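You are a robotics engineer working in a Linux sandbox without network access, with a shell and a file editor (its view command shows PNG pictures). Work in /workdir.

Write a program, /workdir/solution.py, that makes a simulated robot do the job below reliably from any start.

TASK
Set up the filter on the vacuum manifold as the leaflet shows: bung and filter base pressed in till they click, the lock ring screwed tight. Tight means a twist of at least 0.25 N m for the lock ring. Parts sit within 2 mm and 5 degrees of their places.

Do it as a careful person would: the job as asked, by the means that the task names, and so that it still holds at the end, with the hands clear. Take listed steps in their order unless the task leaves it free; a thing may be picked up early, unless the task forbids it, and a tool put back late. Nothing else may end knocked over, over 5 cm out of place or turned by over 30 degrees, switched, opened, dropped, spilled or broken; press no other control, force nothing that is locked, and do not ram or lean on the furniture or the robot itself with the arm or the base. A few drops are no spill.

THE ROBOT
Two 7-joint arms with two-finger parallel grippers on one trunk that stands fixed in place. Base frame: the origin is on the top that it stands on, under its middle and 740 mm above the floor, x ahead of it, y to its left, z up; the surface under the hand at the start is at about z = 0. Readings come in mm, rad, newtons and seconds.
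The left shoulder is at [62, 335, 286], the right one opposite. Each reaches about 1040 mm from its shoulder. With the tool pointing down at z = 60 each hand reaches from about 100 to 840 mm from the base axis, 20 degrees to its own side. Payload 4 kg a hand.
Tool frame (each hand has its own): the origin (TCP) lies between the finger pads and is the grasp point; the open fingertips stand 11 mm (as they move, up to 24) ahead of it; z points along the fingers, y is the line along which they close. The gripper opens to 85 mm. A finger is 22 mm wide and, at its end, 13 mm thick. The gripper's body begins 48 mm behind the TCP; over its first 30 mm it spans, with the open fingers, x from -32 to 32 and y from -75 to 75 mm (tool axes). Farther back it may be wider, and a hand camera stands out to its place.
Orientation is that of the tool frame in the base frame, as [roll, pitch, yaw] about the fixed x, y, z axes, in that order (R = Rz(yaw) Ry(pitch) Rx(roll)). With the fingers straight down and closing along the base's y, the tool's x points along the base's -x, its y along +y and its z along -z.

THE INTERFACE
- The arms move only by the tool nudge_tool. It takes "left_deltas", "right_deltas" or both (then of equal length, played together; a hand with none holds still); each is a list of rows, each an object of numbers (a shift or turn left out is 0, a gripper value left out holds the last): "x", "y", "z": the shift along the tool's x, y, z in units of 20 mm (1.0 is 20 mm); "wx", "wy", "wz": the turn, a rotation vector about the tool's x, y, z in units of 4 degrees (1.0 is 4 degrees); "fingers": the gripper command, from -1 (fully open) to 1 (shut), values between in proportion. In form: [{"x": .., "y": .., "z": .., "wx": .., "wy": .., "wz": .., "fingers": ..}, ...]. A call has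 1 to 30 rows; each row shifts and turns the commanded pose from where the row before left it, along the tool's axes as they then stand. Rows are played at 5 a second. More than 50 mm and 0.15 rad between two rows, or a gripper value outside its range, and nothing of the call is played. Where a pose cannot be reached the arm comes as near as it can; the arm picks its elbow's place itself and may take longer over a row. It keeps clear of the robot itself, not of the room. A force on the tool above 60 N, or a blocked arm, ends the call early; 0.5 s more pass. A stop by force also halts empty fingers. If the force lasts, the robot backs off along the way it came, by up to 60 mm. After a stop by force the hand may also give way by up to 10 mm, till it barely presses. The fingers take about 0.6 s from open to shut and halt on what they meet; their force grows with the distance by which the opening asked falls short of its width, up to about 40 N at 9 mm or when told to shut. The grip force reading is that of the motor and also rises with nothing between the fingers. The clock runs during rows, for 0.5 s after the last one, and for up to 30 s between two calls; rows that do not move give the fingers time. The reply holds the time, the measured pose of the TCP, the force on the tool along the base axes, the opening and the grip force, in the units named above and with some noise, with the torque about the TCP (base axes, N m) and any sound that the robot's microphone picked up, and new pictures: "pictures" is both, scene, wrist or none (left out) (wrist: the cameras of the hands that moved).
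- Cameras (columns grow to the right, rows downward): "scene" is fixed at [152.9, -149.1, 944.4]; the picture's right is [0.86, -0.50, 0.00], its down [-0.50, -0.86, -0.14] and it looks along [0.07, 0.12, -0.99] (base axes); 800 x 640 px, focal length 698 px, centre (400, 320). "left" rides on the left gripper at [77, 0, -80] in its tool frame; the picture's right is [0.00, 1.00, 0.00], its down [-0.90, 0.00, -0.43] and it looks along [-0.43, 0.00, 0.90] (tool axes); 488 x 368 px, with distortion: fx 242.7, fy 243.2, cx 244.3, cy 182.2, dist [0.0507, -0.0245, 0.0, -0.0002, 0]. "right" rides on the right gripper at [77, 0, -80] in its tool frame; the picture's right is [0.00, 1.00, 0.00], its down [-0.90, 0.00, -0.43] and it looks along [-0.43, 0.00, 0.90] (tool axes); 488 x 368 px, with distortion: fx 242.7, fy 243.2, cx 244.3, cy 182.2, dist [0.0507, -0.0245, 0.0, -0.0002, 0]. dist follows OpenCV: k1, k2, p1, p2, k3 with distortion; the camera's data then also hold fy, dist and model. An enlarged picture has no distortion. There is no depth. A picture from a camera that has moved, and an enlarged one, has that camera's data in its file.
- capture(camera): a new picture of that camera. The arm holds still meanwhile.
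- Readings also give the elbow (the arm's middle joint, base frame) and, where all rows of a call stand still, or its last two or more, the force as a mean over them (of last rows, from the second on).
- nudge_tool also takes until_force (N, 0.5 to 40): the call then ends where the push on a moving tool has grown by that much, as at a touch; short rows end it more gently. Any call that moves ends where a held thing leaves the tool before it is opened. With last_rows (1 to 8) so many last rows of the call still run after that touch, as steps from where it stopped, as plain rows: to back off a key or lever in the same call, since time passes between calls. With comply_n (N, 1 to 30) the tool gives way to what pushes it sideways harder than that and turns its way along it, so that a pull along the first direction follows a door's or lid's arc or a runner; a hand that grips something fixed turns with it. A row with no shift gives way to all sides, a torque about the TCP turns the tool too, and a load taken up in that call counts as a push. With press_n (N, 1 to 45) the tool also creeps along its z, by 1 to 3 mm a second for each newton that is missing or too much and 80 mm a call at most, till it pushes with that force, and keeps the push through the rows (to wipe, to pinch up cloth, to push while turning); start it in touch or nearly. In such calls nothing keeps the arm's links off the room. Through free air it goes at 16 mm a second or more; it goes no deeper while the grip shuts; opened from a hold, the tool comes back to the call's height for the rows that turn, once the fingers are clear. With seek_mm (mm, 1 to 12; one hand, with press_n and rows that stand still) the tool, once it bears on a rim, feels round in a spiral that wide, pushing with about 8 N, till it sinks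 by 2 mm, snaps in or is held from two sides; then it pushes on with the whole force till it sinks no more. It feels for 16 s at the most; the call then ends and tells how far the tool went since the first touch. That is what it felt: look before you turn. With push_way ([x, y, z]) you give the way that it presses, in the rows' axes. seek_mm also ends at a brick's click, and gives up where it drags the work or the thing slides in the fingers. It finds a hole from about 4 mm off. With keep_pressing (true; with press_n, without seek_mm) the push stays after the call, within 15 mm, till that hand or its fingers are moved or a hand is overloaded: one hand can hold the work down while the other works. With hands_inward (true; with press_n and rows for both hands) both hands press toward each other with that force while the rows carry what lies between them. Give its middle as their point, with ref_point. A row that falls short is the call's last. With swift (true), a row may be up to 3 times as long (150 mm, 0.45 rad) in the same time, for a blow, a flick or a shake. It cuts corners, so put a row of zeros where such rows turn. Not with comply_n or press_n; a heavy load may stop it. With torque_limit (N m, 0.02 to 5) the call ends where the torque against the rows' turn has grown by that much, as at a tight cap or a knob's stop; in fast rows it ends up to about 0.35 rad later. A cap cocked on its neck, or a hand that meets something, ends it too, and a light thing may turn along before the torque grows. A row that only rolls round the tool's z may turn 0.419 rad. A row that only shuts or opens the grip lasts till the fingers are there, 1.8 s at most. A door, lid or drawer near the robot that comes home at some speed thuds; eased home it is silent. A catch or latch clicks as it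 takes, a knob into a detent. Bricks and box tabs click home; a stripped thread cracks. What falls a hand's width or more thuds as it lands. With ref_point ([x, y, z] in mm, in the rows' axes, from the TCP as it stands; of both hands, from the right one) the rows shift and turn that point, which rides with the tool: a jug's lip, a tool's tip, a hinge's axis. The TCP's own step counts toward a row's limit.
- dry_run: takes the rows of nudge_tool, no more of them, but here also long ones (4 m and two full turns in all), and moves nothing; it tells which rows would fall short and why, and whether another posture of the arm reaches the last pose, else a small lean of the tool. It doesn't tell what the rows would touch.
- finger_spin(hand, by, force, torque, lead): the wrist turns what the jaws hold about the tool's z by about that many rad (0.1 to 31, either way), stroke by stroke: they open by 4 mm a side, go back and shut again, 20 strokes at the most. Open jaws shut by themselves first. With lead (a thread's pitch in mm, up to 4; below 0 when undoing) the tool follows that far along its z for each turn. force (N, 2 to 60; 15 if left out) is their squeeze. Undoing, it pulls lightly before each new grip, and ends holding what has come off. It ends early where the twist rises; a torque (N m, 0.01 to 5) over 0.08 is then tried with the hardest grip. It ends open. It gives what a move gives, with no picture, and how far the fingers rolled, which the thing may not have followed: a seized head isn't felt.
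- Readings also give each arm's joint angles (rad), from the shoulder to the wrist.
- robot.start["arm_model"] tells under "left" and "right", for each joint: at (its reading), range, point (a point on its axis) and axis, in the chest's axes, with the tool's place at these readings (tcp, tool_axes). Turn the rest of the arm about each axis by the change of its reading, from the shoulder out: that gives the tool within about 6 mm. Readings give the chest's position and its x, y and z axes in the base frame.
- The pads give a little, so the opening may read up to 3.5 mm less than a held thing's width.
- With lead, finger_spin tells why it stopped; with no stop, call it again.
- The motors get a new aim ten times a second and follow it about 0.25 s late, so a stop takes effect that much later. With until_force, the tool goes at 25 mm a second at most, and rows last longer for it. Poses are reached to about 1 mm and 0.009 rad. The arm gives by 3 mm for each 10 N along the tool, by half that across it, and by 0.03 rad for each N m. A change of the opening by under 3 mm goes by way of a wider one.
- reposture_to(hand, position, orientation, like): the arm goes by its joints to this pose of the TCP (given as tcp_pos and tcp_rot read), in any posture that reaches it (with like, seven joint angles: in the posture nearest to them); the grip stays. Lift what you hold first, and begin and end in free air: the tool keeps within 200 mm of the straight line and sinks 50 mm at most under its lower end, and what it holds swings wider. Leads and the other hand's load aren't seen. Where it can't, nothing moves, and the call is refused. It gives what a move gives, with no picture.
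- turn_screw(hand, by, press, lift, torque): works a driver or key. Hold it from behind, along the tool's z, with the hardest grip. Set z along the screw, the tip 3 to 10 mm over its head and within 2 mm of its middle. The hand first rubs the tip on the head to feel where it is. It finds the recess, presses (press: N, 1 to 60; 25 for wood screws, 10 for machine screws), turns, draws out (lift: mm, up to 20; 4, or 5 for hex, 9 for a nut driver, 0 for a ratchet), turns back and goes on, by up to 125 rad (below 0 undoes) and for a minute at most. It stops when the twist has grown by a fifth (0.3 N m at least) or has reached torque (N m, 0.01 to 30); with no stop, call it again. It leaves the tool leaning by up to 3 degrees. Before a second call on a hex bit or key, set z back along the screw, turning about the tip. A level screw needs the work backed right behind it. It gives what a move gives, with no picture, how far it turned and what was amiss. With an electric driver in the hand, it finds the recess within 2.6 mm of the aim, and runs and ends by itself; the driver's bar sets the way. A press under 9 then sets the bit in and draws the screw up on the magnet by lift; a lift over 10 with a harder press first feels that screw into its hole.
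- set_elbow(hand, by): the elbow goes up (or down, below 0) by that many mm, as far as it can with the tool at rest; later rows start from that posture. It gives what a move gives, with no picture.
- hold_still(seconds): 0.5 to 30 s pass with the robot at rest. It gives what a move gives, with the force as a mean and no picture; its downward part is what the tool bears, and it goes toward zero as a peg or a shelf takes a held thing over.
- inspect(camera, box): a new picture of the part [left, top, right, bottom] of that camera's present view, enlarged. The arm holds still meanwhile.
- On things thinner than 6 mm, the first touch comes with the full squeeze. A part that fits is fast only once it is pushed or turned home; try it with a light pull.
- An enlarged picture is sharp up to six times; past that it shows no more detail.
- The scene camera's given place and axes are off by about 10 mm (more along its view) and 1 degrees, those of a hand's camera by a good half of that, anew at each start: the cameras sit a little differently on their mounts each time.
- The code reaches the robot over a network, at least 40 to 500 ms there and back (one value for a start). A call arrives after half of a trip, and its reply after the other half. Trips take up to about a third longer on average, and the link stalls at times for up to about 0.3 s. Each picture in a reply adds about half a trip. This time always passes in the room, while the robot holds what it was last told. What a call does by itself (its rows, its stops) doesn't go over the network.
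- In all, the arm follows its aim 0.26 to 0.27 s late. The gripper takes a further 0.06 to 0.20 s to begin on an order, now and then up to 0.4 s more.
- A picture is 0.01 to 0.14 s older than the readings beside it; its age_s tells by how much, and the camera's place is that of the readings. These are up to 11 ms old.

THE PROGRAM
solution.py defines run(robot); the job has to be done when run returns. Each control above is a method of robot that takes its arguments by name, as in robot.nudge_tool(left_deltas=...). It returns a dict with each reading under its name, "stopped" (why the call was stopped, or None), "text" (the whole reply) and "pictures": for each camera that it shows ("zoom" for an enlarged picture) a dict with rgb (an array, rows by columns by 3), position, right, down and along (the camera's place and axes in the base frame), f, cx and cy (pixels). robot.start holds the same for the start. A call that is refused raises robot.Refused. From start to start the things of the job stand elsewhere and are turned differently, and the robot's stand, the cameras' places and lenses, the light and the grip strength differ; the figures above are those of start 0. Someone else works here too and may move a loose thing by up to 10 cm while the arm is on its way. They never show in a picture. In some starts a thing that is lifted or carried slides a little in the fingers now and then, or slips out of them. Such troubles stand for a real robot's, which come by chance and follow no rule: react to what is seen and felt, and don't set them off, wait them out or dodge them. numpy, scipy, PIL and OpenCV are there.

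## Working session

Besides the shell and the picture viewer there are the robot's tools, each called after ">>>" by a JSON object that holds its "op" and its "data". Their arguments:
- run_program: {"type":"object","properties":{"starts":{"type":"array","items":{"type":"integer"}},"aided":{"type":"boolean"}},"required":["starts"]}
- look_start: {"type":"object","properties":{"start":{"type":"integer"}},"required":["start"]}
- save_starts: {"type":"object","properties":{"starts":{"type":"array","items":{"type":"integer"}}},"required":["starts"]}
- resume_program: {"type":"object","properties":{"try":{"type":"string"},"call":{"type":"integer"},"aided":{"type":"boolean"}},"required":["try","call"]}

Start 0 reads:
time: 0.0
left_tcp_pos: [368.9, 72.5, 336.4]
left_tcp_rot: [-3.14, 0.0, 3.142]
left_force: [-0.2, 0.1, -0.4]
left_moment: [0.02, 0.02, -0.04]
left_opening: 85.0
left_grasp_force: 0.0
left_joint angles: [0.368, 0.248, -0.422, 1.501, 0.101, 1.414, 2.347]
left_elbow: [156.7, 300.9, 693.7]
right_tcp_pos: [379.9, -259.0, 349.3]
right_tcp_rot: [3.142, 0.0, 3.141]
right_force: [-0.1, -0.5, 0.2]
right_moment: [-0.03, 0.01, -0.01]
right_opening: 85.4
right_grasp_force: 0.0
right_joint angles: [2.122, -0.518, 1.314, 1.709, 0.501, 1.574, 2.299]
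right_elbow: [173.9, -498.3, 655.7]
chest position: [0.1, 0.2, 285.9]
chest axes: [[1.0, 0.0, 0.0], [0.0, 1.0, 0.0], [0.0, 0.0, 1.0]]
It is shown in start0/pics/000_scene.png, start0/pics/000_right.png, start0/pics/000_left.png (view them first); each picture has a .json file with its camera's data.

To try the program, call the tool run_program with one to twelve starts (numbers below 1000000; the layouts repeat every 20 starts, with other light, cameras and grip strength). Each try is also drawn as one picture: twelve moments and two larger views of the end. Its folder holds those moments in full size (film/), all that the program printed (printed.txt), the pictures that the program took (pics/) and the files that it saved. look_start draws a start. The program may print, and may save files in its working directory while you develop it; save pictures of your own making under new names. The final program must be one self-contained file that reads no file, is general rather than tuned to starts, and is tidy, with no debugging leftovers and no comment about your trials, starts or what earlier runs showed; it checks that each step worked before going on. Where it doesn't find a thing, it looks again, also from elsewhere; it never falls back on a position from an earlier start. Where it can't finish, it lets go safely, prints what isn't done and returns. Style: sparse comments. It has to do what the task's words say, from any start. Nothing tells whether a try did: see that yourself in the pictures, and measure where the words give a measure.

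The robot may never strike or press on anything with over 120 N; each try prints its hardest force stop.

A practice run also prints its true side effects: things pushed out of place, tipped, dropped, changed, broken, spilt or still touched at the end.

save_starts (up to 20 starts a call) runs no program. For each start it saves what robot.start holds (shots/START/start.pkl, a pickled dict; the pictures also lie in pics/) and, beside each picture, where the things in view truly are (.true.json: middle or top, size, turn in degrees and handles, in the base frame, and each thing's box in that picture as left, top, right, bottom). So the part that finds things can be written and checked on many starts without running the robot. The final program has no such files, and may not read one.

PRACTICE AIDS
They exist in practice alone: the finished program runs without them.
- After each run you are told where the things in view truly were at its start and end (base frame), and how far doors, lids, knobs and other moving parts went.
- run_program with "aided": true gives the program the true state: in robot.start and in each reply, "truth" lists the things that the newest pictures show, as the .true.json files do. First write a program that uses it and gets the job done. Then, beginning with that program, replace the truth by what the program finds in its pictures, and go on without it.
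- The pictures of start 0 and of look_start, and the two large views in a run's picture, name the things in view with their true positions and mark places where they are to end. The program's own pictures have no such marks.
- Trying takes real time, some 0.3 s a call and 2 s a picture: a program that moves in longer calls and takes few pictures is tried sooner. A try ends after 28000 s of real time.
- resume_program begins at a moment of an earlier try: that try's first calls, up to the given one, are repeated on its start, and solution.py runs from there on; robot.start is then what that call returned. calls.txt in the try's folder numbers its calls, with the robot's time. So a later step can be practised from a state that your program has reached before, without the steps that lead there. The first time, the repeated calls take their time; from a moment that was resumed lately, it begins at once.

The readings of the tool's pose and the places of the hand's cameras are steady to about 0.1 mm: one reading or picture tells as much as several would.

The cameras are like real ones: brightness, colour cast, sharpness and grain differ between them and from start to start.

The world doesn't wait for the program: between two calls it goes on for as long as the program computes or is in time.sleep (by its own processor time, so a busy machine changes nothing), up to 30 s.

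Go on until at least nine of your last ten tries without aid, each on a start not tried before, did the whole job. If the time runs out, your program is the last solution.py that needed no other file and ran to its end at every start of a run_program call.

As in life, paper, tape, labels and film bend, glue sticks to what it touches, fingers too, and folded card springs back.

```bash
cd /workdir; ls -laR . | head -50; cat start0/pics/*.json; nproc; free -g; python3 -V
```

```text
.:
total 16
drwxr-xr-x  4 agent agent 4096 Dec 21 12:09 .
drwxr-xr-x 22 root  root  4096 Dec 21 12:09 ..
drwxr-xr-x  2 agent agent 4096 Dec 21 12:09 pics
drwxr-xr-x  3 agent agent 4096 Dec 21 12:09 start0

./pics:
total 8
drwxr-xr-x 2 agent agent 4096 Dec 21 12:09 .
drwxr-xr-x 4 agent agent 4096 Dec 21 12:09 ..

./start0:
total 12
drwxr-xr-x 3 agent agent 4096 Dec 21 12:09 .
drwxr-xr-x 4 agent agent 4096 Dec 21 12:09 ..
drwxr-xr-x 2 agent agent 4096 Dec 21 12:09 pics

./start0/pics:
total 1100
drwxr-xr-x 2 agent agent   4096 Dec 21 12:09 .
drwxr-xr-x 3 agent agent   4096 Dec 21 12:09 ..
-rw-r--r-- 1 agent agent    268 Jan  1  1970 000_left.json
-rw-r--r-- 1 agent agent 244222 Jan  1  1970 000_left.png
-rw-r--r-- 1 agent agent    269 Jan  1  1970 000_right.json
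-rw-r--r-- 1 agent agent 223492 Jan  1  1970 000_right.png
-rw-r--r-- 1 agent agent    195 Jan  1  1970 000_scene.json
-rw-r--r-- 1 agent agent 630984 Jan  1  1970 000_scene.png
{"position": [293.7, 72.6, 416.3], "right": [0.0016, 1.0, -0.0008], "down": [0.9031, -0.0011, 0.4294], "along": [0.4294, -0.0015, -0.9031], "f": 242.7, "cx": 244.3, "cy": 182.2, "fy": 243.2, "dist": [0.0507, -0.0245, 0.0, -0.0002, 0], "model": "radial", "age_s": 0.02}{"position": [302.7, -259.3, 428.4], "right": [0.0011, 1.0, 0.0009], "down": [0.9029, -0.0013, 0.4298], "along": [0.4298, 0.0003, -0.9029], "f": 242.7, "cx": 244.3, "cy": 182.2, "fy": 243.2, "dist": [0.0507, -0.0245, 0.0, -0.0002, 0], "model": "radial", "age_s": 0.041}{"position": [152.9, -149.1, 944.4], "right": [0.864, -0.5035, 0.0], "down": [-0.4984, -0.8553, -0.1419], "along": [0.0714, 0.1226, -0.9899], "f": 698.3, "cx": 400.0, "cy": 320.0, "age_s": 0.045}2
               total        used        free      shared  buff/cache   available
Mem:               3           0           3           0           0           3
Swap:              0           0           0
Python 3.13.15
```

View /workdir/start0/pics/000_scene.png

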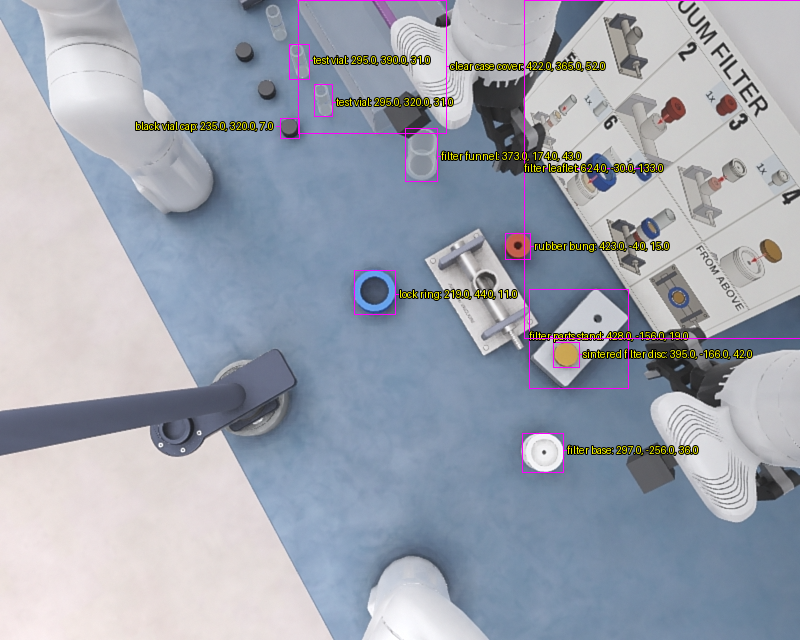

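View /workdir/start0/pics/000_right.png

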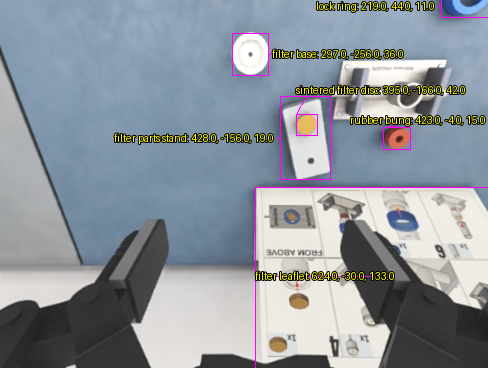

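View /workdir/start0/pics/000_left.png

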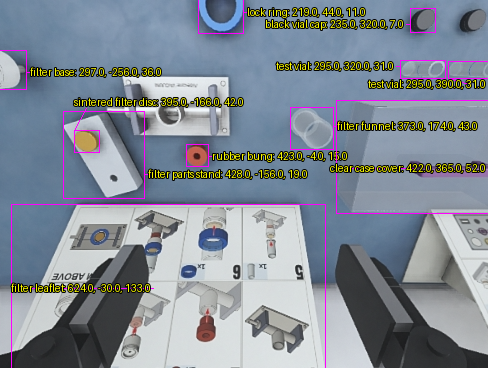

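>>> {"op": "save_starts", "data": {"starts": [0,1,2,3,4,5,6,7,8,9,10,11,12,13,14,15,16,17,18,19]}}

```text
shots/0: start.pkl, pics/000_scene.true.json, pics/000_right.true.json, pics/000_left.true.json
shots/1: start.pkl, pics/000_scene.true.json, pics/000_right.true.json, pics/000_left.true.json
shots/2: start.pkl, pics/000_scene.true.json, pics/000_right.true.json, pics/000_left.true.json
shots/3: start.pkl, pics/000_scene.true.json, pics/000_right.true.json, pics/000_left.true.json
shots/4: start.pkl, pics/000_scene.true.json, pics/000_right.true.json, pics/000_left.true.json
shots/5: start.pkl, pics/000_scene.true.json, pics/000_right.true.json, pics/000_left.true.json
shots/6: start.pkl, pics/000_scene.true.json, pics/000_right.true.json, pics/000_left.true.json
shots/7: start.pkl, pics/000_scene.true.json, pics/000_right.true.json, pics/000_left.true.json
shots/8: start.pkl, pics/000_scene.true.json, pics/000_right.true.json, pics/000_left.true.json
shots/9: start.pkl, pics/000_scene.true.json, pics/000_right.true.json, pics/000_left.true.json
shots/10: start.pkl, pics/000_scene.true.json, pics/000_right.true.json, pics/000_left.true.json
shots/11: start.pkl, pics/000_scene.true.json, pics/000_right.true.json, pics/000_left.true.json
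shots/12: start.pkl, pics/000_scene.true.json, pics/000_right.true.json, pics/000_left.true.json
shots/13: start.pkl, pics/000_scene.true.json, pics/000_right.true.json, pics/000_left.true.json
shots/14: start.pkl, pics/000_scene.true.json, pics/000_right.true.json, pics/000_left.true.json
shots/15: start.pkl, pics/000_scene.true.json, pics/000_right.true.json, pics/000_left.true.json
shots/16: start.pkl, pics/000_scene.true.json, pics/000_right.true.json, pics/000_left.true.json
shots/17: start.pkl, pics/000_scene.true.json, pics/000_right.true.json, pics/000_left.true.json
shots/18: start.pkl, pics/000_scene.true.json, pics/000_right.true.json, pics/000_left.true.json
shots/19: start.pkl, pics/000_scene.true.json, pics/000_right.true.json, pics/000_left.true.json
```

>>> {"op": "look_start", "data": {"start": 1}}

```text
time: 0.0
left_tcp_pos: [492.2, 312.0, 269.7]
left_tcp_rot: [3.141, 0.0, -3.141]
left_force: [0.7, -0.3, 0.8]
left_moment: [-0.01, -0.02, 0.02]
left_opening: 85.1
left_grasp_force: 0.1
left_joint angles: [-0.723, 0.703, -1.375, 1.553, 0.693, 1.457, 2.454]
left_elbow: [253.0, 515.5, 614.0]
right_tcp_pos: [503.9, -203.1, 288.9]
right_tcp_rot: [3.142, 0.0, 3.14]
right_force: [0.3, 1.2, 0.2]
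right_moment: [0.01, -0.01, 0.01]
right_opening: 85.3
right_grasp_force: 0.1
right_joint angles: [-0.298, 0.555, -0.97, 1.414, 0.456, 1.408, 2.468]
right_elbow: [262.6, -403.5, 645.4]
chest position: [0.2, 0.1, 285.8]
chest axes: [[1.0, -0.0004, 0.0], [0.0004, 1.0, 0.0], [0.0, 0.0, 1.0]]
pictures: runs/002_start1/pics/000_scene.png, runs/002_start1/pics/000_right.png, runs/002_start1/pics/000_left.png
```

```bash
cd /workdir; cat shots/0/pics/000_scene.true.json; echo; ls shots/0/pics; python3 -c "
import pickle
d=pickle.load(open('shots/0/start.pkl','rb'))
for k,v in d.items():
    if k=='pictures':
        for c,p in v.items(): print(c,{a:(b if a!='rgb' else b.shape) for a,b in p.items()})
    else: print(k,repr(v))
"
```

```text
{"time_s": 0.0, "things": [{"name": "sintered filter disc", "centre": [395.0, -166.0, 42.0], "size": [32.0, 32.0, 8.0], "yaw": -74.0, "tilt": 0, "foot_top_z": [38.0, 46.0], "box": [553, 342, 579, 367]}, {"name": "filter funnel", "centre": [373.0, 174.0, 43.0], "size": [46.0, 46.0, 85.0], "yaw": -150.0, "tilt": 0, "foot_top_z": [0.0, 85.0], "box": [405, 128, 437, 181]}, {"name": "rubber bung", "centre": [423.0, -4.0, 15.0], "size": [34.0, 34.0, 30.0], "yaw": -34.0, "tilt": 0, "foot_top_z": [0.0, 30.0], "box": [505, 233, 530, 259]}, {"name": "filter base", "centre": [297.0, -256.0, 36.0], "size": [47.0, 47.0, 72.0], "yaw": -77.0, "tilt": 0, "foot_top_z": [0.0, 72.0], "box": [522, 433, 563, 472]}, {"name": "lock ring", "centre": [219.0, 44.0, 11.0], "size": [58.0, 58.0, 21.0], "yaw": 55.0, "tilt": 0, "foot_top_z": [0.0, 21.0], "box": [354, 270, 395, 314]}, {"name": "filter parts stand", "centre": [428.0, -156.0, 19.0], "size": [60.0, 130.0, 38.0], "yaw": -74.0, "tilt": 0, "foot_top_z": [0.0, 38.0], "box": [529, 289, 628, 388]}, {"name": "filter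 leaflet", "centre": [624.0, -30.0, 133.0], "size": [420.0, 193.0, 265.0], "yaw": -90.0, "tilt": 0, "foot_top_z": [0.0, 265.0], "box": [524, 0, 800, 338]}, {"name": "test vial", "centre": [295.0, 320.0, 31.0], "size": [20.0, 20.0, 62.0], "yaw": -90.0, "tilt": 0, "foot_top_z": [0.0, 62.0], "box": [314, 84, 332, 116]}, {"name": "clear case cover", "centre": [422.0, 365.0, 52.0], "size": [233.0, 165.0, 103.0], "yaw": -90.0, "tilt": 0, "foot_top_z": [0.0, 103.0], "box": [298, 0, 446, 133]}, {"name": "black vial cap", "centre": [235.0, 320.0, 7.0], "size": [26.0, 26.0, 13.0], "yaw": -90.0, "tilt": 0, "foot_top_z": [0.0, 13.0], "box": [280, 118, 299, 138]}, {"name": "test vial", "centre": [295.0, 390.0, 31.0], "size": [20.0, 20.0, 62.0], "yaw": -90.0, "tilt": 0, "foot_top_z": [0.0, 62.0], "box": [289, 44, 309, 79]}]}
000_left.json
000_left.png
000_left.true.json
000_right.json
000_right.png
000_right.true.json
000_scene.json
000_scene.png
000_scene.true.json
stopped None
text 'time: 0.0\nleft_tcp_pos: [368.9, 72.5, 336.4]\nleft_tcp_rot: [-3.14, 0.0, 3.142]\nleft_force: [-0.2, 0.1, -0.4]\nleft_moment: [0.02, 0.02, -0.04]\nleft_opening: 85.0\nleft_grasp_force: 0.0\nleft_joint angles: [0.368, 0.248, -0.422, 1.501, 0.101, 1.414, 2.347]\nleft_elbow: [156.7, 300.9, 693.7]\nright_tcp_pos: [379.9, -259.0, 349.3]\nright_tcp_rot: [3.142, 0.0, 3.141]\nright_force: [-0.1, -0.5, 0.2]\nright_moment: [-0.03, 0.01, -0.01]\nright_opening: 85.4\nright_grasp_force: 0.0\nright_joint angles: [2.122, -0.518, 1.314, 1.709, 0.501, 1.574, 2.299]\nright_elbow: [173.9, -498.3, 655.7]\nchest position: [0.1, 0.2, 285.9]\nchest axes: [[1.0, 0.0, 0.0], [0.0, 1.0, 0.0], [0.0, 0.0, 1.0]]'
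time 0.0
left_tcp_pos [368.9, 72.5, 336.4]
left_tcp_rot [-3.14, 0.0, 3.142]
left_force [-0.2, 0.1, -0.4]
left_moment [0.02, 0.02, -0.04]
left_opening 85.0
left_grasp_force 0.0
left_joint angles [0.368, 0.248, -0.422, 1.501, 0.101, 1.414, 2.347]
left_elbow [156.7, 300.9, 693.7]
right_tcp_pos [379.9, -259.0, 349.3]
right_tcp_rot [3.142, 0.0, 3.141]
right_force [-0.1, -0.5, 0.2]
right_moment [-0.03, 0.01, -0.01]
right_opening 85.4
right_grasp_force 0.0
right_joint angles [2.122, -0.518, 1.314, 1.709, 0.501, 1.574, 2.299]
right_elbow [173.9, -498.3, 655.7]
chest position [0.1, 0.2, 285.9]
chest axes [[1.0, 0.0, 0.0], [0.0, 1.0, 0.0], [0.0, 0.0, 1.0]]
scene {'position': array([ 152.9, -149.1,  944.4]), 'right': array([ 0.864 , -0.5035,  0.    ]), 'down': array([-0.4984, -0.8553, -0.1419]), 'along': array([ 0.0714,  0.1226, -0.9899]), 'f': 698.3, 'cx': 400.0, 'cy': 320.0, 'age_s': 0.045, 'rgb': (640, 800, 3)}
right {'position': array([ 302.7, -259.3,  428.4]), 'right': array([1.1e-03, 1.0e+00, 9.0e-04]), 'down': array([ 0.9029, -0.0013,  0.4298]), 'along': array([ 4.298e-01,  3.000e-04, -9.029e-01]), 'f': 242.7, 'cx': 244.3, 'cy': 182.2, 'fy': 243.2, 'dist': array([ 0.0507, -0.0245,  0.    , -0.0002,  0.    ]), 'model': 'radial', 'age_s': 0.041, 'rgb': (368, 488, 3)}
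left {'position': array([293.7,  72.6, 416.3]), 'right': array([ 1.6e-03,  1.0e+00, -8.0e-04]), 'down': array([ 0.9031, -0.0011,  0.4294]), 'along': array([ 0.4294, -0.0015, -0.9031]), 'f': 242.7, 'cx': 244.3, 'cy': 182.2, 'fy': 243.2, 'dist': array([ 0.0507, -0.0245,  0.    , -0.0002,  0.    ]), 'model': 'radial', 'age_s': 0.02, 'rgb': (368, 488, 3)}
arm_model {'left': {'at': [0.36809, 0.24819, -0.42202, 1.50116, 0.10123, 1.41302, 2.34764], 'range': [[-3.05433, 3.05433], [-2.19911, 2.19911], [-3.05433, 3.05433], [0.03491, 2.53073], [-3.05433, 3.05433], [-2.04204, 2.04204], [-3.05433, 3.05433]], 'point': [[60.0, 330.0, -128.3], [61.9, 335.0, 0.0], [112.4, 322.4, 204.0], [156.2, 299.3, 408.5], [296.0, 147.8, 376.7], [369.2, 73.0, 360.1], [369.1, 72.7, 192.7]], 'axis': [[0.0, 0.0, -1.0], [0.3599, 0.933, 0.0], [0.2292, -0.0884, 0.9694], [0.6987, 0.7083, -0.1006], [0.692, -0.7048, -0.1561], [0.7135, 0.7007, -0.0008], [0.0002, -0.0014, -1.0]], 'slides': [False, False, False, False, False, False, False], 'tcp': [369.1, 72.5, 50.6], 'tool_axes': [[-1.0, 0.0005, -0.0002], [0.0005, 1.0, -0.0014], [0.0002, -0.0014, -1.0]]}, 'right': {'at': [2.12302, -0.51906, 1.31371, 1.70938, 0.50056, 1.57481, 2.29808], 'range': [[-3.05433, 3.05433], [-2.19911, 2.19911], [-3.05433, 3.05433], [0.03491, 2.53073], [-3.05433, 3.05433], [-2.04204, 2.04204], [-3.05433, 3.05433]], 'point': [[60.0, -330.0, -128.3], [64.6, -327.2, 0.0], [124.7, -412.7, 182.7], [175.3, -497.8, 368.4], [309.7, -338.4, 372.5], [380.0, -259.2, 373.1], [380.0, -259.0, 205.6]], 'axis': [[0.0, 0.0, 1.0], [-0.8514, -0.5245, 0.0], [-0.2602, 0.4223, -0.8683], [-0.6569, 0.5816, 0.4797], [-0.6649, -0.7469, -0.0049], [-0.7469, 0.6649, -0.0002], [-0.0007, -0.0005, 1.0]], 'slides': [False, False, False, False, False, False, False], 'tcp':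 [380.1, -258.9, 63.6], 'tool_axes': [[-1.0, 0.0001, -0.0007], [0.0001, 1.0, 0.0005], [0.0007, 0.0005, -1.0]]}}
```

View /workdir/runs/002_start1/pics/000_scene.png

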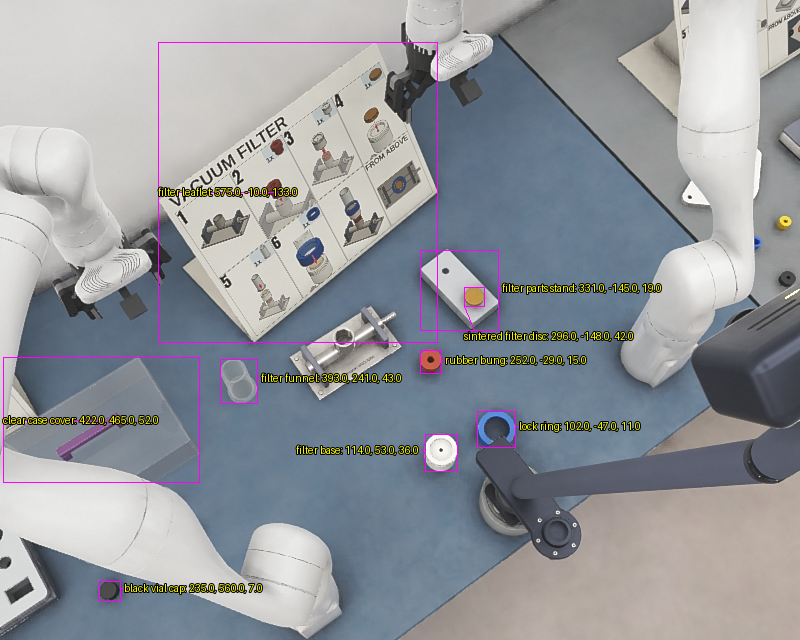

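```bash
cd /workdir; mkdir -p tmp; python3 -c "
import pickle,json,numpy as np
from PIL import Image
for g in range(5):
    im=Image.new('RGB',(1600,1280))
    for k in range(4):
        s=g*4+k
        d=pickle.load(open(f'shots/{s}/start.pkl','rb'))
        im.paste(Image.fromarray(d['pictures']['scene']['rgb']),((k%2)*800,(k//2)*640))
    im.save(f'tmp/sc{g}.png')
for s in range(20):
    d=pickle.load(open(f'shots/{s}/start.pkl','rb'))
    T={}
    for c in ['scene','left','right']:
        for t in json.load(open(f'shots/{s}/pics/000_{c}.true.json'))['things']:
            T[t['name']]=t
    p=d['pictures']['scene']
    print(s,'cam',p['position'],p['along'],p['f'],'L',d['left_tcp_pos'],'R',d['right_tcp_pos'],d['chest position'], d['pictures']['left']['f'])
    for n,t in T.items():
        print('    ',n,t['centre'],t['size'],t['yaw'],t['tilt'],t['foot_top_z']) if (any(w in n for w in ['filter','bung','lock','manif'])) else None
    print('     other:',[n for n in T if not any(w in n for w in ['filter','bung','lock','manif'])])
"
```

```text
0 cam [ 152.9 -149.1  944.4] [ 0.0714  0.1226 -0.9899] 698.3 L [368.9, 72.5, 336.4] R [379.9, -259.0, 349.3] [0.1, 0.2, 285.9] 242.7
     sintered filter disc [395.0, -166.0, 42.0] [32.0, 32.0, 8.0] -74.0 0 [38.0, 46.0]
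     filter funnel [373.0, 174.0, 43.0] [46.0, 46.0, 85.0] -150.0 0 [0.0, 85.0]
     rubber bung [423.0, -4.0, 15.0] [34.0, 34.0, 30.0] -34.0 0 [0.0, 30.0]
     filter base [297.0, -256.0, 36.0] [47.0, 47.0, 72.0] -77.0 0 [0.0, 72.0]
     lock ring [219.0, 44.0, 11.0] [58.0, 58.0, 21.0] 55.0 0 [0.0, 21.0]
     filter parts stand [428.0, -156.0, 19.0] [60.0, 130.0, 38.0] -74.0 0 [0.0, 38.0]
     filter leaflet [624.0, -30.0, 133.0] [420.0, 193.0, 265.0] -90.0 0 [0.0, 265.0]
     other: ['test vial', 'clear case cover', 'black vial cap']
1 cam [-151.7  301.  1326.9] [ 0.3331 -0.2395 -0.912 ] 879.2 L [492.2, 312.0, 269.7] R [503.9, -203.1, 288.9] [0.2, 0.1, 285.8] 242.7
     sintered filter disc [296.0, -148.0, 42.0] [32.0, 32.0, 8.0] -85.0 0 [38.0, 46.0]
     filter funnel [393.0, 241.0, 43.0] [46.0, 46.0, 85.0] 103.0 0 [0.0, 85.0]
     rubber bung [252.0, -29.0, 15.0] [34.0, 34.0, 30.0] -166.0 0 [0.0, 30.0]
     filter base [114.0, 53.0, 36.0] [47.0, 47.0, 72.0] -45.0 0 [0.0, 72.0]
     lock ring [102.0, -47.0, 11.0] [58.0, 58.0, 21.0] 85.0 0 [0.0, 21.0]
     filter leaflet [575.0, -10.0, 133.0] [420.0, 193.0, 265.0] -82.0 0 [0.0, 265.0]
     filter parts stand [331.0, -145.0, 19.0] [60.0, 130.0, 38.0] -85.0 0 [0.0, 38.0]
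     other: ['clear case cover', 'black vial cap']
2 cam [ 94.9 243.5 909.3] [ 0.1746 -0.3369 -0.9252] 731.1 L [436.0, 145.7, 300.0] R [422.3, -182.6, 321.1] [0.0, -0.0, 285.7] 242.7
     sintered filter disc [386.0, -180.0, 42.0] [32.0, 32.0, 8.0] -81.0 0 [38.0, 46.0]
     filter funnel [267.0, 166.0, 43.0] [46.0, 46.0, 85.0] 159.0 0 [0.0, 85.0]
     rubber bung [251.0, -12.0, 15.0] [34.0, 34.0, 30.0] -44.0 0 [0.0, 30.0]
     filter base [270.0, -150.0, 36.0] [47.0, 47.0, 72.0] -17.0 0 [0.0, 72.0]
     lock ring [176.0, 73.0, 11.0] [58.0, 58.0, 21.0] 98.0 0 [0.0, 21.0]
     filter parts stand [420.0, -175.0, 19.0] [60.0, 130.0, 38.0] -81.0 0 [0.0, 38.0]
     filter leaflet [612.0, -15.0, 133.0] [420.0, 193.0, 265.0] -91.0 0 [0.0, 265.0]
     other: ['clear case cover', 'test vial', 'black vial cap']
3 cam [ 94.1 -37.3 980.4] [ 0.1864  0.0469 -0.9813] 730.0 L [414.4, 199.5, 362.6] R [436.8, -143.7, 291.9] [-0.3, -0.0, 285.9] 242.7
     sintered filter disc [314.0, -91.0, 42.0] [32.0, 32.0, 8.0] -85.0 0 [38.0, 46.0]
     filter funnel [329.0, 183.0, 43.0] [46.0, 46.0, 85.0] -1.0 0 [0.0, 85.0]
     rubber bung [278.0, 80.0, 15.0] [34.0, 34.0, 30.0] 133.0 0 [0.0, 30.0]
     filter base [276.0, -209.0, 36.0] [47.0, 47.0, 72.0] -103.0 0 [0.0, 72.0]
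     lock ring [176.0, 92.0, 11.0] [58.0, 58.0, 21.0] 127.0 0 [0.0, 21.0]
     filter parts stand [349.0, -88.0, 19.0] [60.0, 130.0, 38.0] -85.0 0 [0.0, 38.0]
     filter leaflet [583.0, 88.0, 133.0] [420.0, 193.0, 265.0] -92.0 0 [0.0, 265.0]
     other: ['clear case cover', 'test vial']
4 cam [-137.3  287.8 1329.9] [ 0.2647 -0.1056 -0.9585] 879.2 L [447.8, 308.5, 352.6] R [373.7, -45.1, 296.2] [-0.2, -0.0, 286.0] 242.7
     sintered filter disc [283.0, -16.0, 42.0] [32.0, 32.0, 8.0] -79.0 0 [38.0, 46.0]
     filter funnel [122.0, 208.0, 43.0] [46.0, 46.0, 85.0] 115.0 0 [0.0, 85.0]
     rubber bung [384.0, 95.0, 15.0] [34.0, 34.0, 30.0] 115.0 0 [0.0, 30.0]
     filter base [398.0, 166.0, 36.0] [47.0, 47.0, 72.0] 26.0 0 [0.0, 72.0]
     lock ring [374.0, -167.0, 11.0] [58.0, 58.0, 21.0] -151.0 0 [0.0, 21.0]
     filter parts stand [317.0, -10.0, 19.0] [60.0, 130.0, 38.0] -79.0 0 [0.0, 38.0]
     filter leaflet [563.0, 139.0, 133.0] [420.0, 193.0, 265.0] -92.0 0 [0.0, 265.0]
     other: ['clear case cover']
5 cam [-11.9 285.4 992.4] [ 0.2591 -0.1505 -0.9541] 721.1 L [486.9, 594.8, 271.5] R [374.1, 41.1, 291.8] [-0.1, 0.0, 285.8] 242.7
     sintered filter disc [171.0, -26.0, 42.0] [32.0, 32.0, 8.0] -106.0 0 [38.0, 46.0]
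     filter funnel [152.0, 163.0, 43.0] [46.0, 46.0, 85.0] 57.0 0 [0.0, 85.0]
     rubber bung [425.0, 283.0, 15.0] [34.0, 34.0, 30.0] 164.0 0 [0.0, 30.0]
     filter base [302.0, -65.0, 36.0] [47.0, 47.0, 72.0] -156.0 180 [0.0, 72.0]
     lock ring [286.0, 227.0, 11.0] [58.0, 58.0, 21.0] 170.0 0 [0.0, 21.0]
     filter leaflet [462.0, -98.0, 133.0] [420.0, 193.0, 265.0] -140.0 0 [0.0, 265.0]
     filter parts stand [204.0, -36.0, 19.0] [60.0, 130.0, 38.0] -106.0 0 [0.0, 38.0]
     other: ['black vial cap', 'test vial', 'clear case cover', 'test kit case']
6 cam [-50.9 177.1 973.1] [ 0.2384 -0.2385 -0.9414] 592.6 L [424.1, 177.6, 307.8] R [425.5, -174.5, 351.4] [-0.1, -0.0, 285.7] 242.7
     sintered filter disc [203.0, -233.0, 42.0] [32.0, 32.0, 8.0] -72.0 0 [38.0, 46.0]
     filter funnel [54.0, 109.0, 43.0] [46.0, 46.0, 85.0] -128.0 0 [0.0, 85.0]
     rubber bung [262.0, 192.0, 15.0] [34.0, 34.0, 30.0] -25.0 0 [0.0, 30.0]
     filter base [347.0, -102.0, 36.0] [47.0, 47.0, 72.0] 136.0 0 [0.0, 72.0]
     lock ring [346.0, 44.0, 11.0] [58.0, 58.0, 21.0] 25.0 0 [0.0, 21.0]
     filter leaflet [514.0, 8.0, 133.0] [420.0, 193.0, 265.0] -89.0 0 [0.0, 265.0]
     filter parts stand [236.0, -222.0, 19.0] [60.0, 130.0, 38.0] -72.0 0 [0.0, 38.0]
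     other: ['clear case cover', 'test vial', 'black vial cap']
7 cam [  3.4  19.8 944.5] [ 0.2847  0.0289 -0.9582] 717.3 L [411.9, 204.1, 294.1] R [364.8, -91.9, 365.1] [0.0, -0.1, 285.9] 242.7
     sintered filter disc [297.0, -131.0, 42.0] [32.0, 32.0, 8.0] -96.0 0 [38.0, 46.0]
     filter funnel [257.0, 187.0, 43.0] [46.0, 46.0, 85.0] -166.0 0 [0.0, 85.0]
     rubber bung [212.0, 5.0, 15.0] [34.0, 34.0, 30.0] 126.0 0 [0.0, 30.0]
     filter base [287.0, 65.0, 36.0] [47.0, 47.0, 72.0] 90.0 0 [0.0, 72.0]
     lock ring [463.0, -56.0, 11.0] [58.0, 58.0, 21.0] 102.0 0 [0.0, 21.0]
     filter leaflet [620.0, 22.0, 133.0] [420.0, 193.0, 265.0] -92.0 0 [0.0, 265.0]
     filter parts stand [331.0, -135.0, 19.0] [60.0, 130.0, 38.0] -96.0 0 [0.0, 38.0]
     other: ['clear case cover', 'test vial', 'black vial cap']
8 cam [112.  -16.9 960.7] [ 0.1959  0.063  -0.9786] 879.2 L [421.1, 184.6, 337.1] R [438.5, -138.7, 332.3] [0.1, 0.1, 285.9] 242.7
     sintered filter disc [346.0, -113.0, 42.0] [32.0, 32.0, 8.0] -84.0 0 [38.0, 46.0]
     filter funnel [438.0, 57.0, 43.0] [46.0, 46.0, 85.0] 30.0 0 [0.0, 85.0]
     rubber bung [318.0, 202.0, 15.0] [34.0, 34.0, 30.0] -88.0 0 [0.0, 30.0]
     filter base [289.0, 52.0, 36.0] [47.0, 47.0, 72.0] -161.0 0 [0.0, 72.0]
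     lock ring [220.0, -96.0, 11.0] [58.0, 58.0, 21.0] -178.0 0 [0.0, 21.0]
     filter leaflet [598.0, -28.0, 133.0] [420.0, 193.0, 265.0] -85.0 0 [0.0, 265.0]
     filter parts stand [381.0, -110.0, 19.0] [60.0, 130.0, 38.0] -84.0 0 [0.0, 38.0]
     other: ['clear case cover', 'test vial', 'black vial cap']
9 cam [-109.9  449.2  753.4] [ 0.4407 -0.6157 -0.6532] 879.2 L [439.2, 136.6, 328.3] R [422.1, -182.7, 370.9] [-0.0, -0.1, 285.7] 242.7
     sintered filter disc [250.0, -189.0, 42.0] [32.0, 32.0, 8.0] -91.0 0 [38.0, 46.0]
     filter funnel [336.0, 193.0, 43.0] [46.0, 46.0, 85.0] -136.0 0 [0.0, 85.0]
     rubber bung [251.0, 93.0, 15.0] [34.0, 34.0, 30.0] -174.0 0 [0.0, 30.0]
     filter base [405.0, -132.0, 36.0] [47.0, 47.0, 72.0] -23.0 0 [0.0, 72.0]
     lock ring [200.0, -28.0, 11.0] [58.0, 58.0, 21.0] 100.0 0 [0.0, 21.0]
     filter leaflet [563.0, -110.0, 133.0] [420.0, 193.0, 265.0] -91.0 0 [0.0, 265.0]
     filter parts stand [285.0, -190.0, 19.0] [60.0, 130.0, 38.0] -91.0 0 [0.0, 38.0]
     other: ['clear case cover', 'test vial']
10 cam [-223.3 -354.9  703.8] [ 0.5859  0.5298 -0.6132] 879.2 L [515.3, 320.7, 264.9] R [364.0, -94.4, 336.6] [0.2, 0.0, 285.6] 242.7
     sintered filter disc [330.0, -151.0, 42.0] [32.0, 32.0, 8.0] -65.0 0 [38.0, 46.0]
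     filter funnel [416.0, 234.0, 43.0] [46.0, 46.0, 85.0] 11.0 0 [0.0, 85.0]
     rubber bung [216.0, -15.0, 15.0] [34.0, 34.0, 30.0] -179.0 0 [0.0, 30.0]
     filter base [292.0, 195.0, 36.0] [47.0, 47.0, 72.0] 98.0 0 [0.0, 72.0]
     lock ring [448.0, 51.0, 11.0] [58.0, 58.0, 21.0] -169.0 0 [0.0, 21.0]
     filter leaflet [605.0, 80.0, 133.0] [420.0, 193.0, 265.0] -91.0 0 [0.0, 265.0]
     filter parts stand [361.0, -136.0, 19.0] [60.0, 130.0, 38.0] -65.0 0 [0.0, 38.0]
     other: ['clear case cover', 'test vial', 'black vial cap']
11 cam [ 55.1 156.3 970.9] [ 0.2224 -0.1135 -0.9683] 632.4 L [488.5, 238.3, 295.0] R [429.9, -163.0, 310.9] [0.1, 0.1, 285.8] 242.7
     sintered filter disc [351.0, -192.0, 42.0] [32.0, 32.0, 8.0] -108.0 0 [38.0, 46.0]
     filter funnel [465.0, -71.0, 43.0] [46.0, 46.0, 85.0] -48.0 0 [0.0, 85.0]
     rubber bung [208.0, 187.0, 15.0] [34.0, 34.0, 30.0] -18.0 0 [0.0, 30.0]
     filter base [390.0, 145.0, 36.0] [47.0, 47.0, 72.0] -19.0 0 [0.0, 72.0]
     lock ring [158.0, -81.0, 11.0] [58.0, 58.0, 21.0] -4.0 0 [0.0, 21.0]
     filter parts stand [384.0, -203.0, 19.0] [60.0, 130.0, 38.0] -108.0 0 [0.0, 38.0]
     filter leaflet [625.0, -31.0, 133.0] [420.0, 193.0, 265.0] -91.0 0 [0.0, 265.0]
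     other: ['clear case cover', 'test vial', 'black vial cap']
12 cam [  68.8 -111.8 1004.7] [ 0.1921  0.0913 -0.9771] 697.5 L [367.9, 78.7, 355.1] R [414.2, -199.6, 367.4] [-0.1, 0.0, 285.8] 242.7
     sintered filter disc [391.0, -160.0, 42.0] [32.0, 32.0, 8.0] -83.0 0 [38.0, 46.0]
     filter funnel [448.0, -32.0, 43.0] [46.0, 46.0, 85.0] 25.0 0 [0.0, 85.0]
     rubber bung [408.0, 184.0, 15.0] [34.0, 34.0, 30.0] -110.0 0 [0.0, 30.0]
     filter base [171.0, -47.0, 36.0] [47.0, 47.0, 72.0] 72.0 0 [0.0, 72.0]
     lock ring [273.0, -203.0, 11.0] [58.0, 58.0, 21.0] 168.0 0 [0.0, 21.0]
     filter parts stand [426.0, -156.0, 19.0] [60.0, 130.0, 38.0] -83.0 0 [0.0, 38.0]
     filter leaflet [623.0, -71.0, 133.0] [420.0, 193.0, 265.0] -90.0 0 [0.0, 265.0]
     other: ['test vial', 'clear case cover', 'black vial cap']
13 cam [   6.2  108.2 1001.2] [ 0.2323 -0.0767 -0.9696] 701.5 L [391.4, 241.6, 365.6] R [365.4, -89.1, 335.6] [0.1, -0.3, 285.7] 242.7
     sintered filter disc [346.0, -136.0, 42.0] [32.0, 32.0, 8.0] -74.0 0 [38.0, 46.0]
     filter funnel [403.0, 205.0, 43.0] [46.0, 46.0, 85.0] 77.0 0 [0.0, 85.0]
     rubber bung [181.0, 162.0, 15.0] [34.0, 34.0, 30.0] 138.0 0 [0.0, 30.0]
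     filter base [117.0, -35.0, 36.0] [47.0, 47.0, 72.0] 61.0 0 [0.0, 72.0]
     lock ring [210.0, -22.0, 11.0] [58.0, 58.0, 21.0] -127.0 0 [0.0, 21.0]
     filter parts stand [379.0, -127.0, 19.0] [60.0, 130.0, 38.0] -74.0 0 [0.0, 38.0]
     filter leaflet [604.0, 95.0, 133.0] [420.0, 193.0, 265.0] -86.0 0 [0.0, 265.0]
     other: ['clear case cover', 'test vial', 'black vial cap']
14 cam [-30.  126.6 968.2] [ 0.3121 -0.1027 -0.9445] 685.8 L [414.5, 199.0, 301.1] R [442.7, -124.0, 338.7] [0.2, -0.0, 285.8] 242.7
     sintered filter disc [402.0, -129.0, 42.0] [32.0, 32.0, 8.0] -77.0 0 [38.0, 46.0]
     filter funnel [177.0, 64.0, 43.0] [46.0, 46.0, 85.0] -71.0 0 [0.0, 85.0]
     rubber bung [231.0, -42.0, 15.0] [34.0, 34.0, 30.0] 66.0 0 [0.0, 30.0]
     filter base [251.0, 36.0, 36.0] [47.0, 47.0, 72.0] 81.0 0 [0.0, 72.0]
     lock ring [416.0, 189.0, 11.0] [58.0, 58.0, 21.0] -88.0 0 [0.0, 21.0]
     filter parts stand [436.0, -121.0, 19.0] [60.0, 130.0, 38.0] -77.0 0 [0.0, 38.0]
     filter leaflet [624.0, 70.0, 133.0] [420.0, 193.0, 265.0] -90.0 0 [0.0, 265.0]
     other: ['clear case cover', 'test vial', 'black vial cap']
15 cam [139.6 -31.8 964.7] [ 0.171   0.0505 -0.984 ] 648.5 L [496.2, 221.6, 308.3] R [433.3, -154.6, 284.6] [-0.0, -0.1, 285.8] 242.7
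     sintered filter disc [362.0, -216.0, 42.0] [32.0, 32.0, 8.0] -111.0 0 [38.0, 46.0]
     filter funnel [279.0, 195.0, 43.0] [46.0, 46.0, 85.0] 55.0 0 [0.0, 85.0]
     rubber bung [369.0, 144.0, 15.0] [34.0, 34.0, 30.0] 54.0 0 [0.0, 30.0]
     filter base [266.0, -106.0, 36.0] [47.0, 47.0, 72.0] -163.0 0 [0.0, 72.0]
     lock ring [222.0, 33.0, 11.0] [58.0, 58.0, 21.0] 150.0 0 [0.0, 21.0]
     filter parts stand [395.0, -228.0, 19.0] [60.0, 130.0, 38.0] -111.0 0 [0.0, 38.0]
     filter leaflet [608.0, 17.0, 133.0] [420.0, 193.0, 265.0] -89.0 0 [0.0, 265.0]
     other: ['clear case cover', 'test vial', 'black vial cap']
16 cam [-72.4  60.5 936.7] [ 0.3741 -0.0229 -0.9271] 713.9 L [481.3, 252.4, 338.0] R [363.3, -98.1, 371.5] [0.1, 0.1, 285.9] 242.7
     sintered filter disc [312.0, -151.0, 42.0] [32.0, 32.0, 8.0] -64.0 0 [38.0, 46.0]
     filter funnel [344.0, 217.0, 43.0] [46.0, 46.0, 85.0] -66.0 0 [0.0, 85.0]
     rubber bung [208.0, 183.0, 15.0] [34.0, 34.0, 30.0] -78.0 0 [0.0, 30.0]
     filter base [246.0, 10.0, 36.0] [47.0, 47.0, 72.0] -27.0 0 [0.0, 72.0]
     lock ring [428.0, 13.0, 11.0] [58.0, 58.0, 21.0] 68.0 0 [0.0, 21.0]
     filter leaflet [588.0, 73.0, 133.0] [420.0, 193.0, 265.0] -91.0 0 [0.0, 265.0]
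     filter parts stand [343.0, -136.0, 19.0] [60.0, 130.0, 38.0] -64.0 0 [0.0, 38.0]
     other: ['clear case cover', 'test vial', 'black vial cap']
17 cam [ 43.4 -93.  941.7] [ 0.2662  0.217  -0.9392] 591.7 L [497.8, 329.1, 297.7] R [451.3, -87.5, 279.2] [-0.0, -0.0, 285.7] 242.7
     sintered filter disc [379.0, -123.0, 42.0] [32.0, 32.0, 8.0] -83.0 0 [38.0, 46.0]
     filter funnel [412.0, 217.0, 43.0] [46.0, 46.0, 85.0] 32.0 0 [0.0, 85.0]
     rubber bung [270.0, 211.0, 15.0] [34.0, 34.0, 30.0] -73.0 0 [0.0, 30.0]
     filter base [223.0, -77.0, 36.0] [47.0, 47.0, 72.0] -38.0 0 [0.0, 72.0]
     lock ring [129.0, 81.0, 11.0] [58.0, 58.0, 21.0] 10.0 0 [0.0, 21.0]
     filter parts stand [414.0, -119.0, 19.0] [60.0, 130.0, 38.0] -83.0 0 [0.0, 38.0]
     filter leaflet [624.0, 70.0, 133.0] [420.0, 193.0, 265.0] -90.0 0 [0.0, 265.0]
     other: ['clear case cover', 'test vial', 'black vial cap']
18 cam [ 55.9 156.7 988.9] [ 0.237  -0.0565 -0.9699] 616.2 L [455.3, 296.7, 358.1] R [440.5, -132.4, 345.4] [0.1, 0.1, 285.8] 242.7
     sintered filter disc [392.0, -142.0, 42.0] [32.0, 32.0, 8.0] -64.0 0 [38.0, 46.0]
     filter funnel [323.0, 218.0, 43.0] [46.0, 46.0, 85.0] -116.0 0 [0.0, 85.0]
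     rubber bung [192.0, 190.0, 15.0] [34.0, 34.0, 30.0] -56.0 0 [0.0, 30.0]
     filter base [209.0, 4.0, 36.0] [47.0, 47.0, 72.0] -103.0 0 [0.0, 72.0]
     lock ring [236.0, -156.0, 11.0] [58.0, 58.0, 21.0] -36.0 0 [0.0, 21.0]
     filter parts stand [423.0, -127.0, 19.0] [60.0, 130.0, 38.0] -64.0 0 [0.0, 38.0]
     filter leaflet [615.0, 5.0, 133.0] [420.0, 193.0, 265.0] -88.0 0 [0.0, 265.0]
     other: ['clear case cover', 'test vial', 'black vial cap']
19 cam [ 43.3  44.9 974.2] [ 0.2342  0.004  -0.9722] 716.7 L [474.3, 265.1, 319.6] R [443.1, -122.6, 280.9] [0.1, 0.0, 285.9] 242.7
     sintered filter disc [241.0, -141.0, 42.0] [32.0, 32.0, 8.0] -84.0 0 [38.0, 46.0]
     filter funnel [213.0, 33.0, 43.0] [46.0, 46.0, 85.0] 97.0 0 [0.0, 85.0]
     rubber bung [219.0, 127.0, 15.0] [34.0, 34.0, 30.0] -23.0 0 [0.0, 30.0]
     filter base [395.0, 105.0, 36.0] [47.0, 47.0, 72.0] 77.0 0 [0.0, 72.0]
     lock ring [120.0, 19.0, 11.0] [58.0, 58.0, 21.0] 73.0 0 [0.0, 21.0]
     filter leaflet [565.0, -5.0, 133.0] [420.0, 193.0, 265.0] -88.0 0 [0.0, 265.0]
     filter parts stand [275.0, -137.0, 19.0] [60.0, 130.0, 38.0] -84.0 0 [0.0, 38.0]
     other: ['clear case cover', 'test vial', 'black vial cap']
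```

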